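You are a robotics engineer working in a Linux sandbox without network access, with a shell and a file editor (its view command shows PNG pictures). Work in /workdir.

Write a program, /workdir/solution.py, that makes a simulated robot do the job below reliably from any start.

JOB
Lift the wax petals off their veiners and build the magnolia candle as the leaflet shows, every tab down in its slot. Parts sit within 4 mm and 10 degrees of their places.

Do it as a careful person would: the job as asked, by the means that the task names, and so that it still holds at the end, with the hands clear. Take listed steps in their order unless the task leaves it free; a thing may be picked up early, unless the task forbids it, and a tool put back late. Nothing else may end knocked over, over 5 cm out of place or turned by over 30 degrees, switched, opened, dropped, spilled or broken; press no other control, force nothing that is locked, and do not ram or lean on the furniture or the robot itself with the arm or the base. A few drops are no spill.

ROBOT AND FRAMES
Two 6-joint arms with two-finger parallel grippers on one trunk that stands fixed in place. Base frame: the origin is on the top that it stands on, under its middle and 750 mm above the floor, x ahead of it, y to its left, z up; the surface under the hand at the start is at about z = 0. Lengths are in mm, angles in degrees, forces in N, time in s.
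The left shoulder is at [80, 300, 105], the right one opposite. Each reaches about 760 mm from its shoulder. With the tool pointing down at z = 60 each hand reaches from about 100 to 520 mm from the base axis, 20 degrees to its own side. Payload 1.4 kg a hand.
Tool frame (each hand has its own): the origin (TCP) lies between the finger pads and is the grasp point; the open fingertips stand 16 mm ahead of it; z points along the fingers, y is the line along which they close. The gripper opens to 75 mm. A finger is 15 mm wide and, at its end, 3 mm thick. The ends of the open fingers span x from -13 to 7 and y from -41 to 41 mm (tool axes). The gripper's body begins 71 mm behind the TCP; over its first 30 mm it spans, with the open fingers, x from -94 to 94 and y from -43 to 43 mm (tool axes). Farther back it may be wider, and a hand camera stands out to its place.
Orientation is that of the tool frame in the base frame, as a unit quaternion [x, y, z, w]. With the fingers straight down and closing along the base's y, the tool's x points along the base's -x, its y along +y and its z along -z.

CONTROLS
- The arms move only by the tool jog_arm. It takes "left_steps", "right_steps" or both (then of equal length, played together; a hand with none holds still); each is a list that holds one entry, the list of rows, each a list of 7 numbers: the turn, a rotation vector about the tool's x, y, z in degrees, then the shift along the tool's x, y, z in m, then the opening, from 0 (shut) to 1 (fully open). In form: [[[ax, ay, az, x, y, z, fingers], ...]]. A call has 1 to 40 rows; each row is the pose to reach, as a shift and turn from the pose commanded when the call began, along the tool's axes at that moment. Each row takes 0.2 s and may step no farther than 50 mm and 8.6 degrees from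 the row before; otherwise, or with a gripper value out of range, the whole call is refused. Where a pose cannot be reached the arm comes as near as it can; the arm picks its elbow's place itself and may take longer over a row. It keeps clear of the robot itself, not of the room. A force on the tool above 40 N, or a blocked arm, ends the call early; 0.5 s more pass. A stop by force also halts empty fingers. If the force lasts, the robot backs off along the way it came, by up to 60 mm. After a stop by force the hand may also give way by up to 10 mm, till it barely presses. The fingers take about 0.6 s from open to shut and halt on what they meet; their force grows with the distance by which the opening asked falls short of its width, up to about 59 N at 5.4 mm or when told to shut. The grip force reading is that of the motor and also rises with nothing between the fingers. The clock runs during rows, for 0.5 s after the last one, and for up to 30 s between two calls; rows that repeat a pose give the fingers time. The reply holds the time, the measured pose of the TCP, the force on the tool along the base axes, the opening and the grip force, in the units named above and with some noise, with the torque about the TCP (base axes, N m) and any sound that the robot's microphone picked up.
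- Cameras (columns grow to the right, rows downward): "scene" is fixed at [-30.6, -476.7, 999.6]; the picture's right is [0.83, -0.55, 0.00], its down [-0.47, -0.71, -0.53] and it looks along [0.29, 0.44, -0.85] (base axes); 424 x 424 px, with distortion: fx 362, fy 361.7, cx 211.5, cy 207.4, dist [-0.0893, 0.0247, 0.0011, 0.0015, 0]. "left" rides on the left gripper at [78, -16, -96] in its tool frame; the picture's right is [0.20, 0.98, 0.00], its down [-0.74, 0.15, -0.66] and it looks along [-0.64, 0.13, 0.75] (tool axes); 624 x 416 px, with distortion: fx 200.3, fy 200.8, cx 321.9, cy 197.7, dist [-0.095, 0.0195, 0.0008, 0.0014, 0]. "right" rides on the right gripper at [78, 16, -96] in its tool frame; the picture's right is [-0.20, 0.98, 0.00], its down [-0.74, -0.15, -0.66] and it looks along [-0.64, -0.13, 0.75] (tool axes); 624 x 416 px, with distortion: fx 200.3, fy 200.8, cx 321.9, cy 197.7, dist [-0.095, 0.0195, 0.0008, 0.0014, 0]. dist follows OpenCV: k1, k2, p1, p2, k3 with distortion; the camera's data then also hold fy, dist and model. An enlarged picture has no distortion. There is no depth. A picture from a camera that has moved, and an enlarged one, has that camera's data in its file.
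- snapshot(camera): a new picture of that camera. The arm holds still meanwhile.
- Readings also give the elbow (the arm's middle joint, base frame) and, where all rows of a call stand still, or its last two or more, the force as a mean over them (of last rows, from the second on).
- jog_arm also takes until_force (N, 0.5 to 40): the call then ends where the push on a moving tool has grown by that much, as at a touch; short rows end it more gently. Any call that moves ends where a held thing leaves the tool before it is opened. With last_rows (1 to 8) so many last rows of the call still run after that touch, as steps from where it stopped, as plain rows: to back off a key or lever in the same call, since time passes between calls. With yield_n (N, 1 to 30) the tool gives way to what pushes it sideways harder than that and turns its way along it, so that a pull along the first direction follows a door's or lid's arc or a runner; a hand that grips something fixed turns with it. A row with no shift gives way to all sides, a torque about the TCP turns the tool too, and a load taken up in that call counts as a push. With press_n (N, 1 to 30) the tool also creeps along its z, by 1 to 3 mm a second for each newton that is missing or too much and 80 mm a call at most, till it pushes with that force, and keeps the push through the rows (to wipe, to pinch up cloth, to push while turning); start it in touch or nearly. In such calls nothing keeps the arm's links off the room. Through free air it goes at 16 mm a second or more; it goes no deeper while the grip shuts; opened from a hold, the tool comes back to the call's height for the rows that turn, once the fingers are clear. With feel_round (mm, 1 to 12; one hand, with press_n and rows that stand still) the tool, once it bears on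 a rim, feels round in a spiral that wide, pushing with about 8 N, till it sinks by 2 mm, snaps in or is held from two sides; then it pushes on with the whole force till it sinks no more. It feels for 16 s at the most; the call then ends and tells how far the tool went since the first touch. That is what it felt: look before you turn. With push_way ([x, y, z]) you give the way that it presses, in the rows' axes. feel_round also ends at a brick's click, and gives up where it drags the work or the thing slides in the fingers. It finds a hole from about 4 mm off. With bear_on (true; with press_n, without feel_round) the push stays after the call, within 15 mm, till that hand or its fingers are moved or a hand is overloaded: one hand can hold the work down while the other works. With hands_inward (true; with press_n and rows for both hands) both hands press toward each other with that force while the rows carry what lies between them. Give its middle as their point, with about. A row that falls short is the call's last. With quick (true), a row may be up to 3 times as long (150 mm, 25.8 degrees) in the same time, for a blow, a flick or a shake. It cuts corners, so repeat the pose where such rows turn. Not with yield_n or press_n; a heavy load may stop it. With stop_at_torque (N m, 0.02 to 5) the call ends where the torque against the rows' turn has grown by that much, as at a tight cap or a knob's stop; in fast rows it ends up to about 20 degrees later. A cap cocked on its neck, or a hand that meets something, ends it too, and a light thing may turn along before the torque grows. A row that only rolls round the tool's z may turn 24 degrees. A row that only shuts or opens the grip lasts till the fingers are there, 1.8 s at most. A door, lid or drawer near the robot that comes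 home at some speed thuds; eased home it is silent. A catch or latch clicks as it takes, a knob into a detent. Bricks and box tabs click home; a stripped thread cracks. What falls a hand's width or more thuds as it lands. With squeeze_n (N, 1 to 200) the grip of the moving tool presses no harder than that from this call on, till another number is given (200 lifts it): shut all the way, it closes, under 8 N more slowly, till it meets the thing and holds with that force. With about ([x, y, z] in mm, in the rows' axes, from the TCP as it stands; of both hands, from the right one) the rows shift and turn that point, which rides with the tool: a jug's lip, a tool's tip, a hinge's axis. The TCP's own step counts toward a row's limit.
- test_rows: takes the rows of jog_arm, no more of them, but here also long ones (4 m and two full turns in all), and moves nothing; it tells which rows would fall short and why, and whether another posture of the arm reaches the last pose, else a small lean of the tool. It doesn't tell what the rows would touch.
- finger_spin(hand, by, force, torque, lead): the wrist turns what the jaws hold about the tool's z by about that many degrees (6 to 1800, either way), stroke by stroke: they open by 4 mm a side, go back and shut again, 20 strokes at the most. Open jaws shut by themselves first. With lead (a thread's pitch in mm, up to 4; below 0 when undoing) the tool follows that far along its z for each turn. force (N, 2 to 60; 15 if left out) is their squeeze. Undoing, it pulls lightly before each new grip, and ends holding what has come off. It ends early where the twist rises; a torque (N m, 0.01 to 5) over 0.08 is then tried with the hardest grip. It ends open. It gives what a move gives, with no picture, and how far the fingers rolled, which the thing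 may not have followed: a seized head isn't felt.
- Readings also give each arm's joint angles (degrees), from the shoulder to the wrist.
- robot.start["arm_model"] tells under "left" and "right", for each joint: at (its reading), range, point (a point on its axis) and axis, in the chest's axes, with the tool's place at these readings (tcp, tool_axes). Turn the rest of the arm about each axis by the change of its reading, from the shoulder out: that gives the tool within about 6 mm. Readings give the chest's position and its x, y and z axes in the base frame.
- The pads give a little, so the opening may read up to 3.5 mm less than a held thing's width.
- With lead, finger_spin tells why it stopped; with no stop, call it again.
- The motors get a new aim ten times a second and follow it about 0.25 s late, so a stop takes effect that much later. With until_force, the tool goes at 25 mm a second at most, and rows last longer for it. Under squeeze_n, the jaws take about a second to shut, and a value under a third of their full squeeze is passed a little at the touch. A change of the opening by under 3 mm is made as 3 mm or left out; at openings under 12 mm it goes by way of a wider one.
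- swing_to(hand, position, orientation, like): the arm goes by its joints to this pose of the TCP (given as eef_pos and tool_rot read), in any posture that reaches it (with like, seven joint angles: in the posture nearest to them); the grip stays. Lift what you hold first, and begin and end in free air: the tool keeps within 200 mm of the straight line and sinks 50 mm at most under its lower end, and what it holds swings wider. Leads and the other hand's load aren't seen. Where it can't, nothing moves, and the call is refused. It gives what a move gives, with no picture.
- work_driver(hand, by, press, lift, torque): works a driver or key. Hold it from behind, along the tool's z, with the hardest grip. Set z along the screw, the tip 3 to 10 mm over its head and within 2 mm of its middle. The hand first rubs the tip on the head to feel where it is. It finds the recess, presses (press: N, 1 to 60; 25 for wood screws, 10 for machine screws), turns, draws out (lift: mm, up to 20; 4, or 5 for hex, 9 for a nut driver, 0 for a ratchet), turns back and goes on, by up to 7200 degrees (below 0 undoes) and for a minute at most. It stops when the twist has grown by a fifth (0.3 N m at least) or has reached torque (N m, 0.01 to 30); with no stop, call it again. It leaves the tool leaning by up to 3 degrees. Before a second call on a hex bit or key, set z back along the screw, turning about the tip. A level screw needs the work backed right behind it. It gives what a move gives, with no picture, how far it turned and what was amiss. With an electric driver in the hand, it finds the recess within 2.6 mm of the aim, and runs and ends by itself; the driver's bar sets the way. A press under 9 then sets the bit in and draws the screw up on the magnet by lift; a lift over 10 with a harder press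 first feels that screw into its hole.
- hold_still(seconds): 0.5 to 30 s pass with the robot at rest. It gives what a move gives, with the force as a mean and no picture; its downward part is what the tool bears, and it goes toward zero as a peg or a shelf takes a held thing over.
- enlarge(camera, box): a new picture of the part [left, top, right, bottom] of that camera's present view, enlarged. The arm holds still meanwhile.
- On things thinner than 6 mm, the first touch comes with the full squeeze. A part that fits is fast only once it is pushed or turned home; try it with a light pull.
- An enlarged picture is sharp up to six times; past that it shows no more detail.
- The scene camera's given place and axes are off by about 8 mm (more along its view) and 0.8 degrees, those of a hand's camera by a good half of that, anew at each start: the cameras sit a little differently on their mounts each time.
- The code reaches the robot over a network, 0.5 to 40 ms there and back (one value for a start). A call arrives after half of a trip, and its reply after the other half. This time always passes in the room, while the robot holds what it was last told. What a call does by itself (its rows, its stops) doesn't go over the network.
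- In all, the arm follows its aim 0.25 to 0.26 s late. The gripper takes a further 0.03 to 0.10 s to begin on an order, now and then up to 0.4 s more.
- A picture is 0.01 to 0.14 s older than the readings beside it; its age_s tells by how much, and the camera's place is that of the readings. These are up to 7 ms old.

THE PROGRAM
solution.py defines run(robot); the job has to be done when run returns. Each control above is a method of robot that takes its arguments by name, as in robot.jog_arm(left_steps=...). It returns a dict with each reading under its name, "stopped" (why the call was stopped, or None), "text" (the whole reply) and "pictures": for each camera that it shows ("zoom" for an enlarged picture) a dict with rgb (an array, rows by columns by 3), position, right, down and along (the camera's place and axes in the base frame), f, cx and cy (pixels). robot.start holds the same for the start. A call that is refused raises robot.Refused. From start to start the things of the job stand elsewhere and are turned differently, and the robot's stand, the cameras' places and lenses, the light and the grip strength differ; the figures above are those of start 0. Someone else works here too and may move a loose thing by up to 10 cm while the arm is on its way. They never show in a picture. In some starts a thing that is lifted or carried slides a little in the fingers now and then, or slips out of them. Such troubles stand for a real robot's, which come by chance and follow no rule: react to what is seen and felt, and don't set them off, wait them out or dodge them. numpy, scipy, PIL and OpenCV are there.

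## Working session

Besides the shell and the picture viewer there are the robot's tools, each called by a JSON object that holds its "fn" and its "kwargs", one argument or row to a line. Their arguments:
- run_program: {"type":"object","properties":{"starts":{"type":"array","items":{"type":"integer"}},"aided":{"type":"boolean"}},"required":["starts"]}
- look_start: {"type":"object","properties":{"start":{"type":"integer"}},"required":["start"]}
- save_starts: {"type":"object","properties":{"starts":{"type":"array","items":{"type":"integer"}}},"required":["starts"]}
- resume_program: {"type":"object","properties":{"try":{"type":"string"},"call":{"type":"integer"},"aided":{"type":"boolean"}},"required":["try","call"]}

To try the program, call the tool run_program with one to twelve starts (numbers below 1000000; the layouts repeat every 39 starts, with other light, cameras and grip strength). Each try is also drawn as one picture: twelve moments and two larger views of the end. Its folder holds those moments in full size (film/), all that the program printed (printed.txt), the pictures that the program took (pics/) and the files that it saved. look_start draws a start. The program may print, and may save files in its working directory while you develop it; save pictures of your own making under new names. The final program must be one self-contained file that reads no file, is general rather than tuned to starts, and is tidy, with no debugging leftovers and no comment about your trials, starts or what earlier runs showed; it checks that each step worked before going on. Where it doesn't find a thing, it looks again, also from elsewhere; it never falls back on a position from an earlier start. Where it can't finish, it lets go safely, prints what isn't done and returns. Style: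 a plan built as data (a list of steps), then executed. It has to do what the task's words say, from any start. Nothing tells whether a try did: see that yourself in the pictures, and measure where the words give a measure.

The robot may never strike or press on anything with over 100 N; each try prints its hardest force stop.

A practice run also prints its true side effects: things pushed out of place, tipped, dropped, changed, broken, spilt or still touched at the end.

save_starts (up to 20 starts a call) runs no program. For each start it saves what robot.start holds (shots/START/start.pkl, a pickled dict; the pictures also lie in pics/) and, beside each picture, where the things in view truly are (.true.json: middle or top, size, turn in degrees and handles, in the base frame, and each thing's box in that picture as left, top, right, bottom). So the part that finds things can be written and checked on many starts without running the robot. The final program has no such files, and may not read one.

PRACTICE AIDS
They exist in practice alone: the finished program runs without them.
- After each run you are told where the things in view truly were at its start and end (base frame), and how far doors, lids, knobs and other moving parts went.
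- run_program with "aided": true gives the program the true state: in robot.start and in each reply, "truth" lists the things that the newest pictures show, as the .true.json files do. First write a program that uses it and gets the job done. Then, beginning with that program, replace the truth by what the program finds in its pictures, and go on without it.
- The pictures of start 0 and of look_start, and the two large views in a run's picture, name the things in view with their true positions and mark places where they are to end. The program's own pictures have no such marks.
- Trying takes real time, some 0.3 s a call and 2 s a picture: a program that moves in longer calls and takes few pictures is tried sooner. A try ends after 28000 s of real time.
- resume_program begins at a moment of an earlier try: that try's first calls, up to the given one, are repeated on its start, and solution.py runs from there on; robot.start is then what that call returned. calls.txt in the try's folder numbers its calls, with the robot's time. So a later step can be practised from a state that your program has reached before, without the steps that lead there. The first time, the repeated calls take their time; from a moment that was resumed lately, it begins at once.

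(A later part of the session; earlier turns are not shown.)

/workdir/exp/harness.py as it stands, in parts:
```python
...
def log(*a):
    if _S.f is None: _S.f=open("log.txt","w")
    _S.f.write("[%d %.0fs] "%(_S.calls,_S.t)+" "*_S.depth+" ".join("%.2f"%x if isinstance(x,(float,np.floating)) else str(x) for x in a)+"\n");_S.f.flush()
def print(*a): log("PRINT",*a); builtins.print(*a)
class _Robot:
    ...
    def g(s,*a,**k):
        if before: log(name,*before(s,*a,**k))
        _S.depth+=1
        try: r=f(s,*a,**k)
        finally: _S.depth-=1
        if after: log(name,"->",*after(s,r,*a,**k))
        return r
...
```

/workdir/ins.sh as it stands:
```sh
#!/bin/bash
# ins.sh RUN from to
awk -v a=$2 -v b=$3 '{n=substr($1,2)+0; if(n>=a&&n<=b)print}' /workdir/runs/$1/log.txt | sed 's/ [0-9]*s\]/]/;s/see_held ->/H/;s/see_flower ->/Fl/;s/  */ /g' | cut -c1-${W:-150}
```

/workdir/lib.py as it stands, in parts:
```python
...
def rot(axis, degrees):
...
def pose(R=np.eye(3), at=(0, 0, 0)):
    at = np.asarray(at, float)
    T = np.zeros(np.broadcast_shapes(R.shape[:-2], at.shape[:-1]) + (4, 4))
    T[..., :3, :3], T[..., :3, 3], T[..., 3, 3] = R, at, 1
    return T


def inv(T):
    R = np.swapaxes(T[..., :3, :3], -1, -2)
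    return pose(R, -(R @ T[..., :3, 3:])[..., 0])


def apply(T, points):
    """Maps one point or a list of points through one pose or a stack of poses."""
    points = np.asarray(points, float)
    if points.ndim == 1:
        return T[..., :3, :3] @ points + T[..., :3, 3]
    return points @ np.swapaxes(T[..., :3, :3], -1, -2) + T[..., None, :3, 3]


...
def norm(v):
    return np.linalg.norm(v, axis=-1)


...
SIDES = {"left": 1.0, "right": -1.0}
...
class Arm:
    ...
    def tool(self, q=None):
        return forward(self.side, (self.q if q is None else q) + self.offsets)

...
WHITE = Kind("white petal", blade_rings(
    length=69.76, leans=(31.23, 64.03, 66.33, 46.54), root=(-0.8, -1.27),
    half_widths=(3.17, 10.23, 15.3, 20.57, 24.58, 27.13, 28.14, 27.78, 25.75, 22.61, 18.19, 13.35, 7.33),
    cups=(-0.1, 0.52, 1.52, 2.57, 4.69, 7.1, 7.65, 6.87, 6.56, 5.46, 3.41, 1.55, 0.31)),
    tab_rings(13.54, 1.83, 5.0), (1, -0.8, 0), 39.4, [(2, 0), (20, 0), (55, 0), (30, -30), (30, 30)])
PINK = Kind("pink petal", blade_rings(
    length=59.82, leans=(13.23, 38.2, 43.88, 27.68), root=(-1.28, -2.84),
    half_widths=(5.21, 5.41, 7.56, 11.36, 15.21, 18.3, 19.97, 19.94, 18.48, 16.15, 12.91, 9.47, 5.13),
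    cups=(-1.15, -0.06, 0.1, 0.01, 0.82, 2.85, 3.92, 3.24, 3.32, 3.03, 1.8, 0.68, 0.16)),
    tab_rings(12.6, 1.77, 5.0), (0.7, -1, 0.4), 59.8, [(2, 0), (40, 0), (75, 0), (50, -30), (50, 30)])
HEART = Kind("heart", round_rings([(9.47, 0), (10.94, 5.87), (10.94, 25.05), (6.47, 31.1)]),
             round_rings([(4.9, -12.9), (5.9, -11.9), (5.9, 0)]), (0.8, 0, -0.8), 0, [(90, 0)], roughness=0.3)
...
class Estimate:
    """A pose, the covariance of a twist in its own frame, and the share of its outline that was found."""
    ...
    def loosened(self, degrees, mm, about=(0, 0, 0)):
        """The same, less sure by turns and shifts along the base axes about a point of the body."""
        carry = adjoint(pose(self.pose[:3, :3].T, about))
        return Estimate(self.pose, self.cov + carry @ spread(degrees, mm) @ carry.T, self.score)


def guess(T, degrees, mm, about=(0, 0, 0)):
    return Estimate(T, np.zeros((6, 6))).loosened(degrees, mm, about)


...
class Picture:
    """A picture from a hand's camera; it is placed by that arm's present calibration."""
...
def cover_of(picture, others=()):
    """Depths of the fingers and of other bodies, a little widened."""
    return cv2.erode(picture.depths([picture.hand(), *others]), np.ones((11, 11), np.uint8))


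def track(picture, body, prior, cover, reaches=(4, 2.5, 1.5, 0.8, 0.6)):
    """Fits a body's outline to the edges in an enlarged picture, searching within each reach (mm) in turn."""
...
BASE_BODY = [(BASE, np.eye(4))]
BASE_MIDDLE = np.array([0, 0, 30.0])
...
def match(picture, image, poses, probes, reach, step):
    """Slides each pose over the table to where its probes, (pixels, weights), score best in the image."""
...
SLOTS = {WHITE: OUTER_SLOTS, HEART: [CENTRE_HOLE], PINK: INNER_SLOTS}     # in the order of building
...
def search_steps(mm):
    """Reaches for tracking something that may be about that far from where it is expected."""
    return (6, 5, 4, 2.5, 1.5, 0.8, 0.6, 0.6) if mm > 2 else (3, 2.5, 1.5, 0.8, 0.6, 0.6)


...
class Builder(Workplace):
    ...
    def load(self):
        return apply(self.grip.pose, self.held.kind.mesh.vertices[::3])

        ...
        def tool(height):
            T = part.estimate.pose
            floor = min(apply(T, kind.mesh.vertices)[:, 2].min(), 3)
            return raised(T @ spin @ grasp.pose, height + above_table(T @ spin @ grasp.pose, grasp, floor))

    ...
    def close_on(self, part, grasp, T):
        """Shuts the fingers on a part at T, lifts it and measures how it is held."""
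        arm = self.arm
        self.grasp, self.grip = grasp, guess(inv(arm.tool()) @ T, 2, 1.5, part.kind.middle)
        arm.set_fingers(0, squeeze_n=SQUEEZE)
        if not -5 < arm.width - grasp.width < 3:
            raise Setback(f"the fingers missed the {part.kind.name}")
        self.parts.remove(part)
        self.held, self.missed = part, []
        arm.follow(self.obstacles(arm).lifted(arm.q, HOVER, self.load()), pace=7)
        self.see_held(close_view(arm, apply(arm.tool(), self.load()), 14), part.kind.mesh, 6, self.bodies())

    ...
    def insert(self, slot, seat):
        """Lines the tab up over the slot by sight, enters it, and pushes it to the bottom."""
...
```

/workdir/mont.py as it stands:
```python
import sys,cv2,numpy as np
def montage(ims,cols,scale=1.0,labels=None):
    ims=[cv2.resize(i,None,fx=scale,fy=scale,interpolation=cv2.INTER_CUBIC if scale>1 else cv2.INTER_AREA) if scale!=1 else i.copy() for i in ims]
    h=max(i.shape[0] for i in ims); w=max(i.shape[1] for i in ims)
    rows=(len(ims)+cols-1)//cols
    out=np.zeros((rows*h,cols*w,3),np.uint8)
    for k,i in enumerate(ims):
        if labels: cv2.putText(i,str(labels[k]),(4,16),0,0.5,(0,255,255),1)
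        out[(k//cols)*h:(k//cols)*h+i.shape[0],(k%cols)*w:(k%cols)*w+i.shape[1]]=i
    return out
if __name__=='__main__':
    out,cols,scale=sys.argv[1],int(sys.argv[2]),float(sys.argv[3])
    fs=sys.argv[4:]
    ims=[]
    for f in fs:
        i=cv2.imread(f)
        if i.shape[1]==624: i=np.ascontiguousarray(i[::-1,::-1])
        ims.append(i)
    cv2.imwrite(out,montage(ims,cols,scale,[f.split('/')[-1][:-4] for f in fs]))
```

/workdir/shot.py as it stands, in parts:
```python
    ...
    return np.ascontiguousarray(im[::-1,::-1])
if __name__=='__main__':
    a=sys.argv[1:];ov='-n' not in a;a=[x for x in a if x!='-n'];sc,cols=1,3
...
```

```bash
cd /workdir && ./ins.sh 015_start0 198 306 | grep -v settle
```

```text
[199] Fl 0.56 [-0.15 -0.12 0.38 0.63 0.38 -0.39]
[199] check_seated -> white petal 2 0.82 [1.46 2.48 3.65] yaw -0 tilt 3.6 roll 0.1 true [273.0, 45.0, 39.0] yaw 180.0 tilt 4
[199] fetch white petal cpu 19 pics 87
[199] choose -> white petal None [169.97 103.83 13.76] left B phi 24 side 0 at [34.38 -0. 20.79] left 3.3
[202] measure -> True 0.97 [169.78 102.96 12.19] yaw 25 tilt 40.3 roll 0.1 low -0.54
[204] measure -> True 0.92 [170.08 103.12 12.01] yaw 25 tilt 40.3 roll -0.1 low -0.71
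[205] close_on [-51. -2. 130. 57. -13. 107.] B phi 24 side -0 at [34.87 -0.51 21.27] F [ 0.4 -0.3 1.5]
[208] H 0.93 w 54.10 B phi 24 side 1 at [35.38 0.17 20.63] F [ 0. -0.1 -1.9]
[208] insert 0
[210] Fl 0.60 [-0.53 0.93 0.28 -1.23 -0.37 -0.65]
[210] H 0.88 w 54.10 B phi 24 side 1 at [35.34 0.13 20.6 ] foot [-1.71 -0.63 55.54] yaw -1 tilt -0.5 roll -0.1 F [ 0.9 -0.4 1.2]
[212] Fl 0.67 [-0.47 0.7 0.08 -0.53 0.64 -0.62]
[212] H 0.90 w 54.10 B phi 24 side 1 at [35.3 0.1 20.42] foot [-1.86 -0.04 16.06] yaw -0 tilt 0.0 roll 0.0 F [-0.8 -0.7 1.7]
[214] Fl 0.69 [-0.38 0.59 0.02 -0.44 0.8 -0.77]
[214] H 0.93 w 54.10 B phi 24 side 1 at [35.33 0.08 20.4 ] foot [-0.56 -0.05 3.51] yaw 0 tilt 0.3 roll 0.5 F [-0.5 -0.5 1.2]
[221] Fl 0.70 [-0.43 0.58 -0.02 -0.55 0.59 -0.45]
[221] H 0.93 w 54.10 B phi 24 side 1 at [35.31 0.09 20.42] foot [-0.18 -1.23 3.34] yaw 0 tilt 0.3 roll 0.3 F [-1.3 0.7 -0.5]
[223] Fl 0.66 [-0.34 0.51 -0.08 -0.53 0.49 -0.63]
[223] H 0.95 w 54.10 B phi 24 side 1 at [35.34 0.1 20.46] foot [-0.11 -0.15 -1.39] yaw 0 tilt 0.4 roll 1.1 F [-1.4 2.6 0.5]
[223] PRINT seat white petal 3 of 5: the white petal didn't enter its slot
[223] back_off 54.10
[224] insert 3
[227] Fl 0.68 [ 0.09 0.08 0.46 0.92 0.34 -1.12]
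[227] H 0.64 w 54.10 B phi 24 side 1 at [35.32 0.11 20.49] foot [-1.04 -2.37 55.93] yaw -0 tilt 0.2 roll -0.1 F [ 2. -3.1 0.5]
[229] Fl 0.60 [ 0.4 -0.04 0.4 0.94 0.53 -1.83]
[229] H 0.74 w 54.10 B phi 24 side 1 at [35.31 0.1 20.33] foot [-0.28 -0.06 17.73] yaw 0 tilt -0.5 roll -0.5 F [ 0.1 -0.9 1. ]
[231] Fl 0.56 [ 0.52 -0.08 0.21 -0.53 -0.54 -2.09]
[231] H 0.76 w 54.10 B phi 24 side 1 at [35.32 0.08 20.36] foot [-0.96 1.7 4.66] yaw 0 tilt -0.0 roll -0.2 F [ 1.1 -0.6 2. ]
[237] Fl 0.60 [ 0.6 -0.05 0.22 0.31 -0.17 -1.69]
[237] H 0.77 w 54.10 B phi 24 side 1 at [35.31 0.09 20.36] foot [0.38 0.19 5.24] yaw -0 tilt -0.7 roll -0.1 F [-0.1 0.6 0.1]
[240] Fl 0.61 [ 0.59 -0.07 0.24 0.77 0.13 -1.49]
[240] H 0.79 w 54.10 B phi 24 side 1 at [35.31 0.07 20.38] foot [0.44 0.59 5.29] yaw -0 tilt -0.7 roll -0.1 F [ 0.8 -0.7 0. ]
[242] Fl 0.57 [ 0.51 -0.05 0.26 0.39 0.28 -2.02]
[242] H 0.76 w 54.10 B phi 24 side 1 at [35.3 0.08 20.35] foot [ 0.45 -0.78 -3.53] yaw -0 tilt -0.3 roll -1.5 F [-1.2 1. 0.4]
[244] Fl 0.60 [ 0.54 -0.15 0.38 -0.1 0.04 -1.61]
[244] H 0.74 w 54.10 B phi 24 side 1 at [35.28 0.07 20.3 ] foot [ 0.88 -0.3 -9.09] yaw -0 tilt -0.6 roll -0.3 F [ 2.8 -1.9 2.6]
[246] Fl 0.56 [ 0.56 -0.14 0.31 -0.42 -0.17 -1.72]
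[246] H 0.75 w 54.10 B phi 26 side 1 at [35.59 0.08 20.4 ] foot [ 0.89 -0.19 -9.17] yaw -0 tilt 1.4 roll -0.2 F [ 2.8 -1.1 3.6]
[248] Fl 0.52 [ 0.44 -0.11 0.31 0.62 0.65 -2.04]
[248] H 0.80 w 54.10 B phi 29 side 1 at [35.96 0.14 20.6 ] foot [ 0.65 -0.01 -9.29] yaw -0 tilt 2.4 roll -0.4 F [ 1.7 -1.3 3. ]
[250] Fl 0.52 [ 0.47 -0.28 0.51 1.07 0.81 -1.63]
[250] H 0.81 w 54.10 B phi 31 side 1 at [36.18 0.16 20.69] foot [ 0.78 -0.1 -9.05] yaw -0 tilt 1.2 roll 0.1 F [ 1.8 -2. 1.9]
[250] PRINT seat white petal 3 of 5: the white petal won't go down in its slot
[250] back_off 54.10
[251] set_down [129.77 -18.11 11.68] yaw 60 tilt 39.4 roll 0.0
[259] fetch white petal cpu 21 pics 105
[261] inspect -> left white petal True 0.96 [128.18 -11.13 14.44] yaw 59 tilt 40.3 roll 0.1 low 1.81 true [135.0, 15.0, 2.0] yaw 58.0 tilt 39
[261] choose -> white petal None [128.18 -11.13 14.44] left B phi 0 side 0 at [31.49 -0. 20.38] left 3.3
[263] measure -> True 0.94 [126.63 -11.86 14.42] yaw 59 tilt 40.4 roll -0.0 low 1.68
[265] measure -> True 0.90 [126.2 -11.76 13.83] yaw 59 tilt 40.3 roll 0.1 low 1.14
[267] close_on [-60. -5. 138. 26. -33. 57.] B phi -1 side -0 at [31.7 0.15 20.74] F [-0.5 0.1 -0.5]
[270] H 0.82 w 54.10 B phi -1 side -2 at [30.95 -0.22 19.65] F [ 0. -0.2 -2. ]
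[270] insert 0
[272] Fl 0.65 [-0.83 0.41 0.46 -0.16 0.65 -2.05]
[272] H 0.71 w 54.10 B phi -1 side -2 at [30.87 -0.22 19.58] foot [-0.01 -1.32 58.58] yaw -0 tilt -0.8 roll 0.5 F [-4.2 2.1 -1.7]
[274] Fl 0.53 [-0.9 0.79 0.56 -0.61 -0.5 -0.97]
[274] H 0.84 w 54.10 B phi -1 side -2 at [30.8 -0.27 19.47] foot [-1.08 0.75 12.8 ] yaw -0 tilt -0.2 roll 0.1 F [ 2.7 -3.3 0.5]
[276] Fl 0.56 [-0.78 0.77 0.35 -1.17 -0.24 -1.56]
[276] H 0.89 w 54.10 B phi -1 side -2 at [30.76 -0.27 19.44] foot [-0.88 -0.91 3.58] yaw 0 tilt 0.1 roll -0.1 F [-0.4 -1.3 1.6]
[278] Fl 0.65 [-0.6 0.63 0.01 -1.27 -0.27 -0.95]
[278] H 0.87 w 54.10 B phi -0 side -2 at [30.8 -0.26 19.49] foot [-0.44 -0.59 -1. ] yaw 0 tilt 0.3 roll 0.4 F [-0.2 1.9 2.5]
[278] PRINT seat white petal 3 of 5: the white petal didn't enter its slot
[278] back_off 54.10
[279] insert 0
[281] Fl 0.57 [-0.83 0.51 0.3 -1.25 -0.99 -1.2 ]
[281] H 0.71 w 54.10 B phi -1 side -2 at [30.81 -0.25 19.47] foot [ 0.88 -1.58 59.43] yaw -0 tilt -1.3 roll -0.1 F [-0.4 0.8 -2.3]
[283] Fl 0.52 [-0.8 0.82 0.3 -0.88 -0.98 -1.84]
[283] H 0.85 w 54.10 B phi -1 side -2 at [30.79 -0.27 19.46] foot [-2.15 -0.02 18.12] yaw -0 tilt -0.2 roll -0.5 F [ 2.1 -2.3 0.3]
[285] Fl 0.59 [-0.75 0.97 0.29 -1.71 -0.99 -2.21]
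[285] H 0.91 w 54.10 B phi -1 side -2 at [30.78 -0.28 19.45] foot [-0.29 -0.44 2.69] yaw -0 tilt 0.1 roll -0.1 F [-1.2 0.1 1.5]
[287] Fl 0.56 [-0.64 0.98 0.26 -1.91 -1.01 -2.46]
[287] H 0.87 w 54.10 B phi -0 side -2 at [30.79 -0.24 19.47] foot [ 0.16 -0.81 1.5 ] yaw -0 tilt 0.1 roll -0.0 F [-1. 1.9 2.8]
[287] PRINT seat white petal 3 of 5: the white petal didn't enter its slot
[287] back_off 54.10
[288] insert 3
[291] Fl 0.65 [ 0.4 -0.53 -0.14 0.2 0.38 -1.94]
[291] H 0.77 w 54.10 B phi -1 side -2 at [30.8 -0.23 19.46] foot [-1.46 0.81 56.5 ] yaw 0 tilt -1.1 roll 0.8 F [-1.8 2.8 -1.7]
[293] Fl 0.63 [ 0.25 -0.51 -0.16 0.12 0.16 -1.9 ]
[293] H 0.82 w 54.10 B phi -1 side -2 at [30.78 -0.25 19.43] foot [-0.75 1.19 15.64] yaw -0 tilt -0.1 roll -0.1 F [0.2 0.2 0.9]
[295] Fl 0.60 [ 0.11 -0.68 -0.08 0.48 0.23 -1.28]
[295] H 0.83 w 54.10 B phi -1 side -2 at [30.76 -0.27 19.39] foot [0.6 0.7 5.1] yaw -0 tilt 0.2 roll 0.1 F [ 2.4 -2.2 0.7]
[297] Fl 0.57 [ 0.12 -0.68 -0.16 0.1 0.66 -1.87]
[297] H 0.86 w 54.10 B phi -0 side -2 at [30.78 -0.25 19.43] foot [ 1.29 -0.09 -2.87] yaw -0 tilt 0.7 roll -1.0 F [-1. 0.5 0.8]
[299] Fl 0.52 [-0.09 -0.65 0.02 1.23 1.25 -1.05]
[299] H 0.88 w 54.10 B phi -0 side -2 at [30.8 -0.25 19.45] foot [ 1.19 -0.4 -9.72] yaw -0 tilt 0.1 roll 0.1 F [ 2.5 -3.6 1.6]
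[301] Fl 0.49 [-0.16 -0.63 0.08 1.23 1.14 -1.65]
[301] H 0.89 w 54.10 B phi 0 side -2 at [30.87 -0.24 19.47] foot [ 1.16 -0.47 -10.1 ] yaw -0 tilt 0.4 roll 0.1 F [-0.4 -0.9 3.7]
[303] Fl 0.53 [-0.09 -0.71 0.07 1.45 1.43 -2.05]
[303] H 0.91 w 54.10 B phi 1 side -2 at [30.97 -0.28 19.47] foot [ 1.41 -0.46 -9.73] yaw 0 tilt 0.5 roll -0.0 F [-1.4 -1. 3.8]
[305] Fl 0.52 [-0.09 -0.76 0.13 1.75 1.69 -1.54]
[305] H 0.88 w 54.10 B phi 3 side -3 at [31.22 -0.32 19.52] foot [ 1.53 -0.48 -9.5 ] yaw 0 tilt 1.6 roll 0.7 F [ 1.1 -3.6 4.5]
[305] PRINT seat white petal 3 of 5: the white petal won't go down in its slot
[305] back_off 54.10
[306] set_down [470.23 133.89 11.68] yaw 120 tilt 39.4 roll 0.0
```

```bash
cd /workdir && python3 shot.py 015_start0 199 223 244 278 287 301 -c 3
```

```text
(no output)
```

View /workdir/v/s.png

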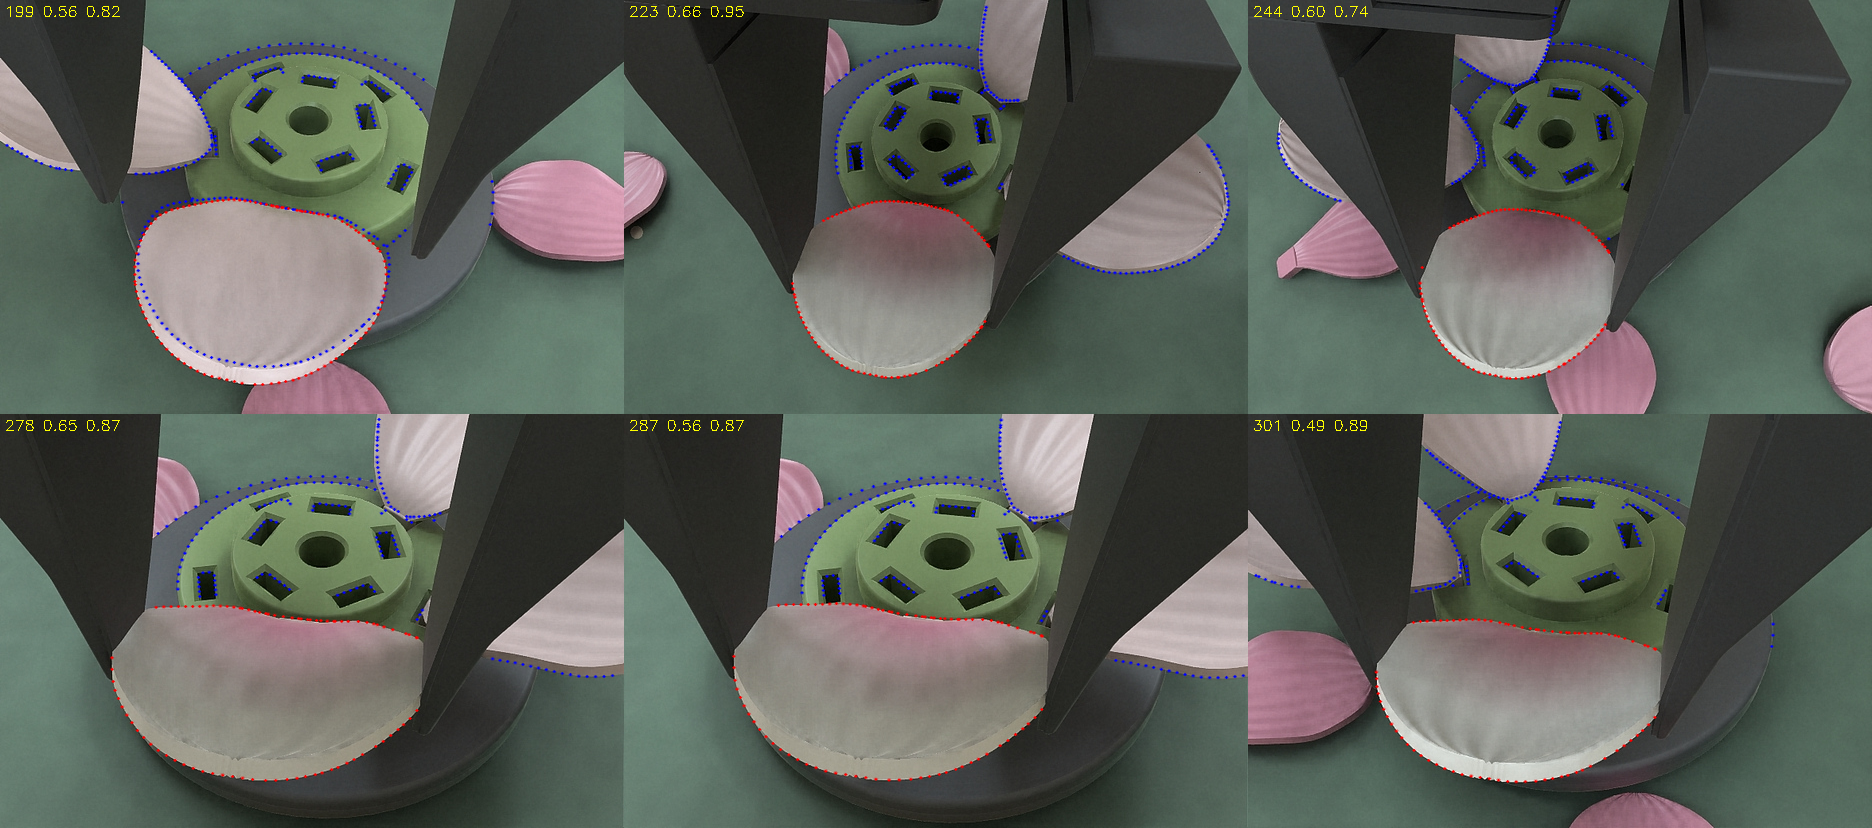

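```bash
cd /workdir && cat > exp/replay.py <<'E'
import sys,re,pickle,numpy as np,cv2,time
sys.path.insert(0,'/workdir')
import lib
from lib import *
import shot
np.set_printoptions(precision=2,suppress=True,linewidth=190)
KINDS={k.name:k for k in SLOTS}
class RA(Arm):
    mount=None
    def __init__(s,r): s.name=r['arm'];s.side=SIDES[s.name];s.offsets=r['offsets'];s.mount=r['mount'];s.balance=r['balance'];s.q=r['q'];s.width=r['width']
def pic(r):
    p=Picture(RA(r),dict(rgb=np.ascontiguousarray(cv2.imdecode(r['jpg'],1)[:,:,::-1]),f=r['focal'][0],cx=r['centre'][0],cy=r['centre'][1]));p.call=r['call'];return p
def insertions(run):
    S=shot.load(run);out=[];cur=None
    for line in open('/workdir/runs/%s/log.txt'%run):
        m=re.match(r'\[(\d+) \d+s\] +(\w+) ?(.*)',line)
        if not m: continue
        n,what,rest=int(m[1]),m[2],m[3]
        if what=='insert': cur=dict(run=run,slot=int(rest),recs=[],outcome=None,after=None);out.append(cur)
        elif cur and what=='see_held' and 'foot' in rest: cur['recs'].append(S[n])
        elif cur and what=='PRINT': cur['outcome']='enter' if 'enter' in rest else 'down' if 'go down' in rest else 'other';cur=None
        elif cur and what=='check_seated': cur['outcome']='ok';cur['after']=S[n];cur=None
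    out=[c for c in out if c['recs']]
    for c in out:
        f=c['recs'][0]['fits'];c['kind']=KINDS[f[1]['body'][0][0].replace(' crown','')];c['base']=f[0]['prior'][0];c['seated']=[]
        for name,P in f[0]['body'][1:]:
            k=KINDS[name.replace(' crown','')];c['seated'].append((k,int(np.argmin([norm(apply(P,k.foot)[:2]-s[:2,3]) for s in SLOTS[k]]))))
        c['grip']=Estimate(inv(c['recs'][0]['tool'])@f[1]['prior'][0],f[1]['prior'][1])
        c['entered']=[any('crown' in g['body'][0][0] for g in r['fits'][1:]) for r in c['recs']]
        for r in c['recs']+[c['after']]*(c['after'] is not None): r['fits']=[dict(pose=g['pose'],score=g['score']) for g in r['fits']]
    return out
def att(T): return np.degrees([np.arctan2(-T[0,1],T[1,1]),np.arctan2(-T[2,0],T[2,2]),np.arcsin(T[2,1])])
E
cat > exp/r1.py <<'E'
from replay import *
I=[c for s in (0,3,5,8) for c in insertions('015_start%d'%s)]
CAN={WHITE:(-0.39,-11.5,4.2),PINK:(-0.39,-11.7,4.2),HEART:(0,-12,0)}
def can(k,s): x,z,t=CAN[k];return SLOTS[k][s]@pose(rot('y',t),[x,0,z])@pose(at=-k.foot)
def replay(c,marks):
    flower=guess(c['base'],1,2.5,BASE_MIDDLE);grip=c['grip'];k=c['kind'];out=[]
    seated=[(kk.crown,can(kk,s)) for kk,s in c['seated']]
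    for r,ent in zip(c['recs'],c['entered']):
        p=pic(r);tool=r['tool'];held=[(k.mesh,tool@grip.pose)];others=[(m,flower.pose@P) for m,P in seated]
        flower=track(p,BASE_BODY+(seated if marks else []),flower.loosened(.4,1,BASE_MIDDLE),cover_of(p,held+([] if marks else others)),search_steps(3*(flower.score==0)))
        others=[(m,flower.pose@P) for m,P in seated]
        pr=grip.loosened([1,2,1],.5,inv(grip.pose)[:3,3]);f=track(p,[(k.crown if ent else k.mesh,np.eye(4))],Estimate(tool@pr.pose,pr.cov),cover_of(p,others),search_steps(2))
        grip=Estimate(inv(tool)@f.pose,f.cov);T=inv(flower.pose@SLOTS[k][c['slot']])@f.pose;out.append(np.r_[apply(T,k.foot),flower.score,f.score])
    return out
if __name__=='__main__':
  for c in I:
    if c['outcome']=='other': continue
    G=inv(c['grip'].pose);r=c['recs'][-1];k=c['kind'];T=inv(r['fits'][0]['pose']@SLOTS[k][c['slot']])@r['fits'][1]['pose']
    print(c['run'][-1],r['call'],k.name[0],len(c['seated']),'B' if G[0,0]>0 else 'A','%3.0f'%np.degrees(np.arctan2(G[0,2],-G[2,2])),'%-5s'%c['outcome'],*['%5.1f %4.1f %5.1f |'%tuple(x[:3])+('' if len(x)<4 else ' %.2f %.2f |'%tuple(x[3:])) for x in(apply(T,k.foot),replay(c,False)[-1],replay(c,True)[-1])])
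E
cd exp; time python3 r1.py
```

```text
0 171 w 0 B  -0 ok      0.4  0.4 -11.3 |   0.3  0.4 -11.4 | 0.70 0.95 |   0.3  0.4 -11.4 | 0.70 0.95 |
0 196 w 1 B   0 ok      1.0 -0.5 -10.7 |   0.3 -0.3 -11.5 | 0.64 0.95 |   0.4 -0.4 -11.4 | 0.72 0.95 |
0 223 w 2 B  24 enter  -0.1 -0.2  -1.4 |  -0.6 -0.4  -2.5 | 0.81 0.91 |  -0.4 -0.4  -2.4 | 0.75 0.91 |
0 250 w 2 B  24 down    0.8 -0.1  -9.1 |   0.1  0.5 -11.2 | 0.74 0.76 |   0.1  0.6 -11.1 | 0.64 0.76 |
0 278 w 2 B  -1 enter  -0.4 -0.6  -1.0 |  -0.9 -0.7  -1.7 | 0.76 0.86 |  -1.1 -0.7  -2.1 | 0.67 0.86 |
0 287 w 2 B  -0 enter   0.2 -0.8   1.5 |  -1.4 -1.2  -0.6 | 0.78 0.87 |  -1.6 -1.3  -1.0 | 0.71 0.87 |
0 305 w 2 B  -0 down    1.5 -0.5  -9.5 |  -0.1 -0.1 -11.6 | 0.73 0.84 |   0.1 -0.1 -11.4 | 0.67 0.84 |
0 337 w 2 B   0 enter  -0.2 -0.3  -0.9 |  -0.3 -0.4  -1.1 | 0.69 0.91 |  -0.5 -0.4  -1.6 | 0.73 0.91 |
0 353 w 2 B   0 ok      0.0  0.2 -11.4 |  -0.1  0.1 -11.5 | 0.77 0.89 |  -0.3  0.1 -11.9 | 0.66 0.89 |
0 382 w 3 A  16 ok     -0.5  0.0 -11.5 |  -0.3 -0.2 -12.0 | 0.69 0.81 |   0.0  0.1 -11.7 | 0.65 0.81 |
0 459 w 4 B   0 enter  -1.0  0.6   2.9 |  -2.6  1.6   0.3 | 0.56 0.83 |  -2.6  1.7   0.2 | 0.64 0.83 |
0 484 w 4 B  -9 enter   0.6  0.1  -0.4 |  -1.1  0.9  -2.7 | 0.60 0.64 |  -1.1  1.0  -2.8 | 0.62 0.64 |
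0 496 w 4 B  -8 enter   0.1  0.5   1.2 |  -1.7  1.3  -1.3 | 0.61 0.64 |  -1.8  1.5  -1.6 | 0.62 0.64 |
0 528 w 4 B  -8 enter  -0.3 -0.1   1.6 |  -2.3  0.8  -0.9 | 0.62 0.66 |  -2.3  1.0  -1.0 | 0.63 0.66 |
0 542 w 4 B  -7 enter   0.1 -0.7   1.1 |  -1.8  0.1  -1.3 | 0.61 0.70 |  -1.9  0.3  -1.5 | 0.60 0.70 |
3 155 w 0 B  -8 ok     -0.1  0.3 -11.3 |   0.0  0.3 -11.2 | 0.64 0.73 |   0.0  0.3 -11.2 | 0.64 0.73 |
3 185 w 1 A  -7 enter   0.4 -0.3  -0.7 |   0.2  0.4  -1.9 | 0.70 0.69 |   0.3 -0.1  -1.5 | 0.65 0.69 |
3 196 w 1 A  -8 enter   0.4 -0.1  -0.3 |   0.1  0.8  -1.1 | 0.70 0.72 |   0.2  0.3  -0.9 | 0.67 0.72 |
3 207 w 1 A  -7 ok     -0.2 -1.2 -10.7 |  -0.3 -0.7 -11.5 | 0.66 0.78 |  -0.3 -1.0 -11.3 | 0.66 0.78 |
3 237 w 2 A  24 ok    -17.4 -2.7   4.0 |   0.1 -0.4 -11.8 | 0.57 0.42 |   0.3 -0.4 -11.9 | 0.63 0.42 |
3 262 w 3 A  24 ok    -13.3 -0.5  -1.6 |  -0.5  0.2 -11.7 | 0.61 0.57 |  -0.3  0.5 -12.1 | 0.61 0.57 |
3 309 w 4 A  16 enter  -1.0 -0.2  -1.2 |  -0.6 -0.5  -2.2 | 0.80 0.73 |  -0.7 -0.7  -1.8 | 0.64 0.73 |
3 329 w 4 A  16 ok     -1.0  0.4 -10.8 |  -0.6 -0.1 -11.8 | 0.80 0.79 |  -0.7 -0.4 -11.5 | 0.62 0.79 |
3 358 h 5 B   0 ok      0.4 -0.9 -11.8 |   0.5 -0.9 -11.9 | 0.54 0.54 |   0.4 -0.7 -11.3 | 0.63 0.54 |
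3 400 p 6 A  28 ok      0.7  0.4 -11.5 |   0.5 -0.1 -12.4 | 0.58 0.80 |   0.4 -0.0 -12.2 | 0.56 0.80 |
3 459 p 7 A  28 enter  -0.3 -0.6  -1.1 |  -0.0 -0.0  -1.8 | 0.35 0.85 |  -0.2 -0.2  -1.6 | 0.49 0.80 |
3 471 p 7 A  28 enter  -0.9 -0.5  -1.1 |  -0.3 -0.5  -2.1 | 0.35 0.66 |  -1.0 -0.9  -1.2 | 0.46 0.66 |
3 484 p 7 A  28 ok      0.6 -0.4 -11.7 |   0.4  0.1 -12.3 | 0.33 0.68 |   0.4  0.1 -12.3 | 0.49 0.71 |
3 519 p 7 B  -7 ok     31.4  1.7 -16.1 |   0.5  0.7 -13.2 | 0.31 0.52 |   1.6  0.5 -11.7 | 0.62 0.50 |
3 642 p 8 A  28 ok      1.4  0.5 -12.3 |   2.0  0.3 -13.1 | 0.31 0.76 |   1.7  0.3 -12.7 | 0.51 0.72 |
3 693 p 9 B   9 ok     -0.1  0.1 -11.7 |  -0.5  0.7 -11.3 | 0.14 0.82 |  -0.3  0.1 -12.1 | 0.50 0.82 |
3 761 p 10 A  28 enter  -0.3 -0.2  -1.3 |  -0.2  0.2  -2.4 | 0.00 0.69 |  -0.4 -0.0  -1.6 | 0.45 0.68 |
3 784 p 10 A  28 ok      0.4 -0.2 -11.5 |   1.2  1.0 -12.0 | 0.00 0.71 |   0.7  0.0 -12.3 | 0.43 0.71 |
5 155 w 0 B   0 ok      0.1  0.2 -11.7 |   0.1  0.3 -11.7 | 0.65 0.87 |   0.1  0.3 -11.7 | 0.65 0.87 |
5 187 w 1 B  24 ok     -0.4  0.1 -11.1 |  -0.1 -0.0 -10.6 | 0.76 0.86 |  -0.4 -0.1 -11.0 | 0.67 0.86 |
5 219 w 2 A  25 enter   0.3  0.1  -1.8 |  -0.0  0.2  -1.6 | 0.89 0.63 |  -0.3  0.3  -1.3 | 0.71 0.63 |
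5 233 w 2 A  25 ok     -0.2  0.2 -11.8 |  -0.1  0.3 -12.2 | 0.76 0.79 |  -0.2  0.1 -12.0 | 0.66 0.79 |
5 314 w 3 A  16 enter  -0.8  0.2  -1.5 |  -0.7  0.2  -1.7 | 0.81 0.82 |  -1.0  0.2  -1.3 | 0.71 0.82 |
5 327 w 3 A  16 ok     -0.8  0.3 -11.5 |  -0.7  0.2 -11.7 | 0.80 0.85 |  -0.9  0.2 -11.4 | 0.71 0.85 |
5 383 w 4 B   0 ok      0.2 -0.1 -11.5 |   0.4 -0.4 -11.4 | 0.56 0.90 |   0.7 -0.5 -11.2 | 0.62 0.90 |
5 408 h 5 B   0 ok     -0.4 -0.0 -11.8 |  -0.2  0.5 -13.0 | 0.50 0.67 |  -0.1  0.2 -12.3 | 0.72 0.67 |
5 444 p 6 B  10 ok     -0.6  0.8 -12.6 |  -1.4  0.6 -14.0 | 0.32 0.82 |  -0.6  0.5 -12.6 | 0.61 0.82 |
5 474 p 7 B  28 ok     -0.6  0.5 -12.2 |  -1.6  0.2 -12.9 | 0.13 0.72 |  -0.4  0.2 -11.5 | 0.59 0.72 |
5 532 p 8 B  10 ok     -0.6 -0.2 -12.1 |  -0.7  0.4 -11.9 | 0.17 0.71 |  -1.0 -0.0 -12.8 | 0.58 0.71 |
5 587 p 9 A  27 ok      0.5  0.2 -12.3 |   0.7  0.2 -12.6 | 0.21 0.89 |   0.4  0.1 -12.1 | 0.56 0.89 |
5 636 p 10 A  27 ok      0.8  0.2 -11.1 |   1.0  0.5 -11.1 | 0.00 0.72 |   0.4  0.3 -11.0 | 0.56 0.82 |
8 158 w 0 B  -0 ok     -0.0 -0.4 -11.9 |   0.1 -0.4 -11.8 | 0.63 0.80 |   0.1 -0.4 -11.8 | 0.63 0.80 |
8 181 w 1 A  24 ok      0.1 -0.3 -11.8 |   0.1 -0.3 -12.1 | 0.75 0.83 |   0.1 -0.2 -12.0 | 0.72 0.83 |
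8 206 w 2 B   0 ok      0.1  0.2 -11.6 |  -0.2  0.1 -11.8 | 0.75 0.88 |  -0.1  0.4 -11.8 | 0.59 0.88 |
8 250 w 3 A  17 ok     -0.5  0.3 -11.7 |  -0.1  0.1 -12.4 | 0.83 0.75 |  -0.3  0.3 -12.0 | 0.71 0.75 |
8 297 w 4 B  -0 ok      0.2 -0.2 -11.8 |   0.5 -0.3 -11.5 | 0.56 0.87 |   0.5 -0.1 -11.5 | 0.65 0.87 |
8 320 h 5 A   0 ok     -0.3 -0.8 -13.1 |  -0.2 -0.9 -13.2 | 0.53 0.67 |  -0.1 -0.5 -12.5 | 0.67 0.67 |
8 366 p 6 B  28 ok     -0.5  0.3 -13.0 |  -0.6  0.6 -13.4 | 0.28 0.79 |  -0.2  0.4 -12.2 | 0.63 0.79 |
8 390 p 7 B  10 ok     -0.4  0.3 -12.5 |  -1.1  0.2 -13.5 | 0.30 0.86 |  -0.7  0.1 -12.8 | 0.65 0.86 |
8 439 p 8 A  28 ok      0.3  0.1 -11.9 |   1.2 -0.1 -12.9 | 0.33 0.79 |   1.0 -0.1 -12.3 | 0.62 0.72 |
8 499 p 9 A  28 ok     -0.0 -0.2 -11.8 |   0.6 -0.1 -12.6 | 0.16 0.83 |   0.1 -0.0 -11.9 | 0.52 0.78 |
real	0m26.522s
user	0m26.086s
sys	0m0.106s
```

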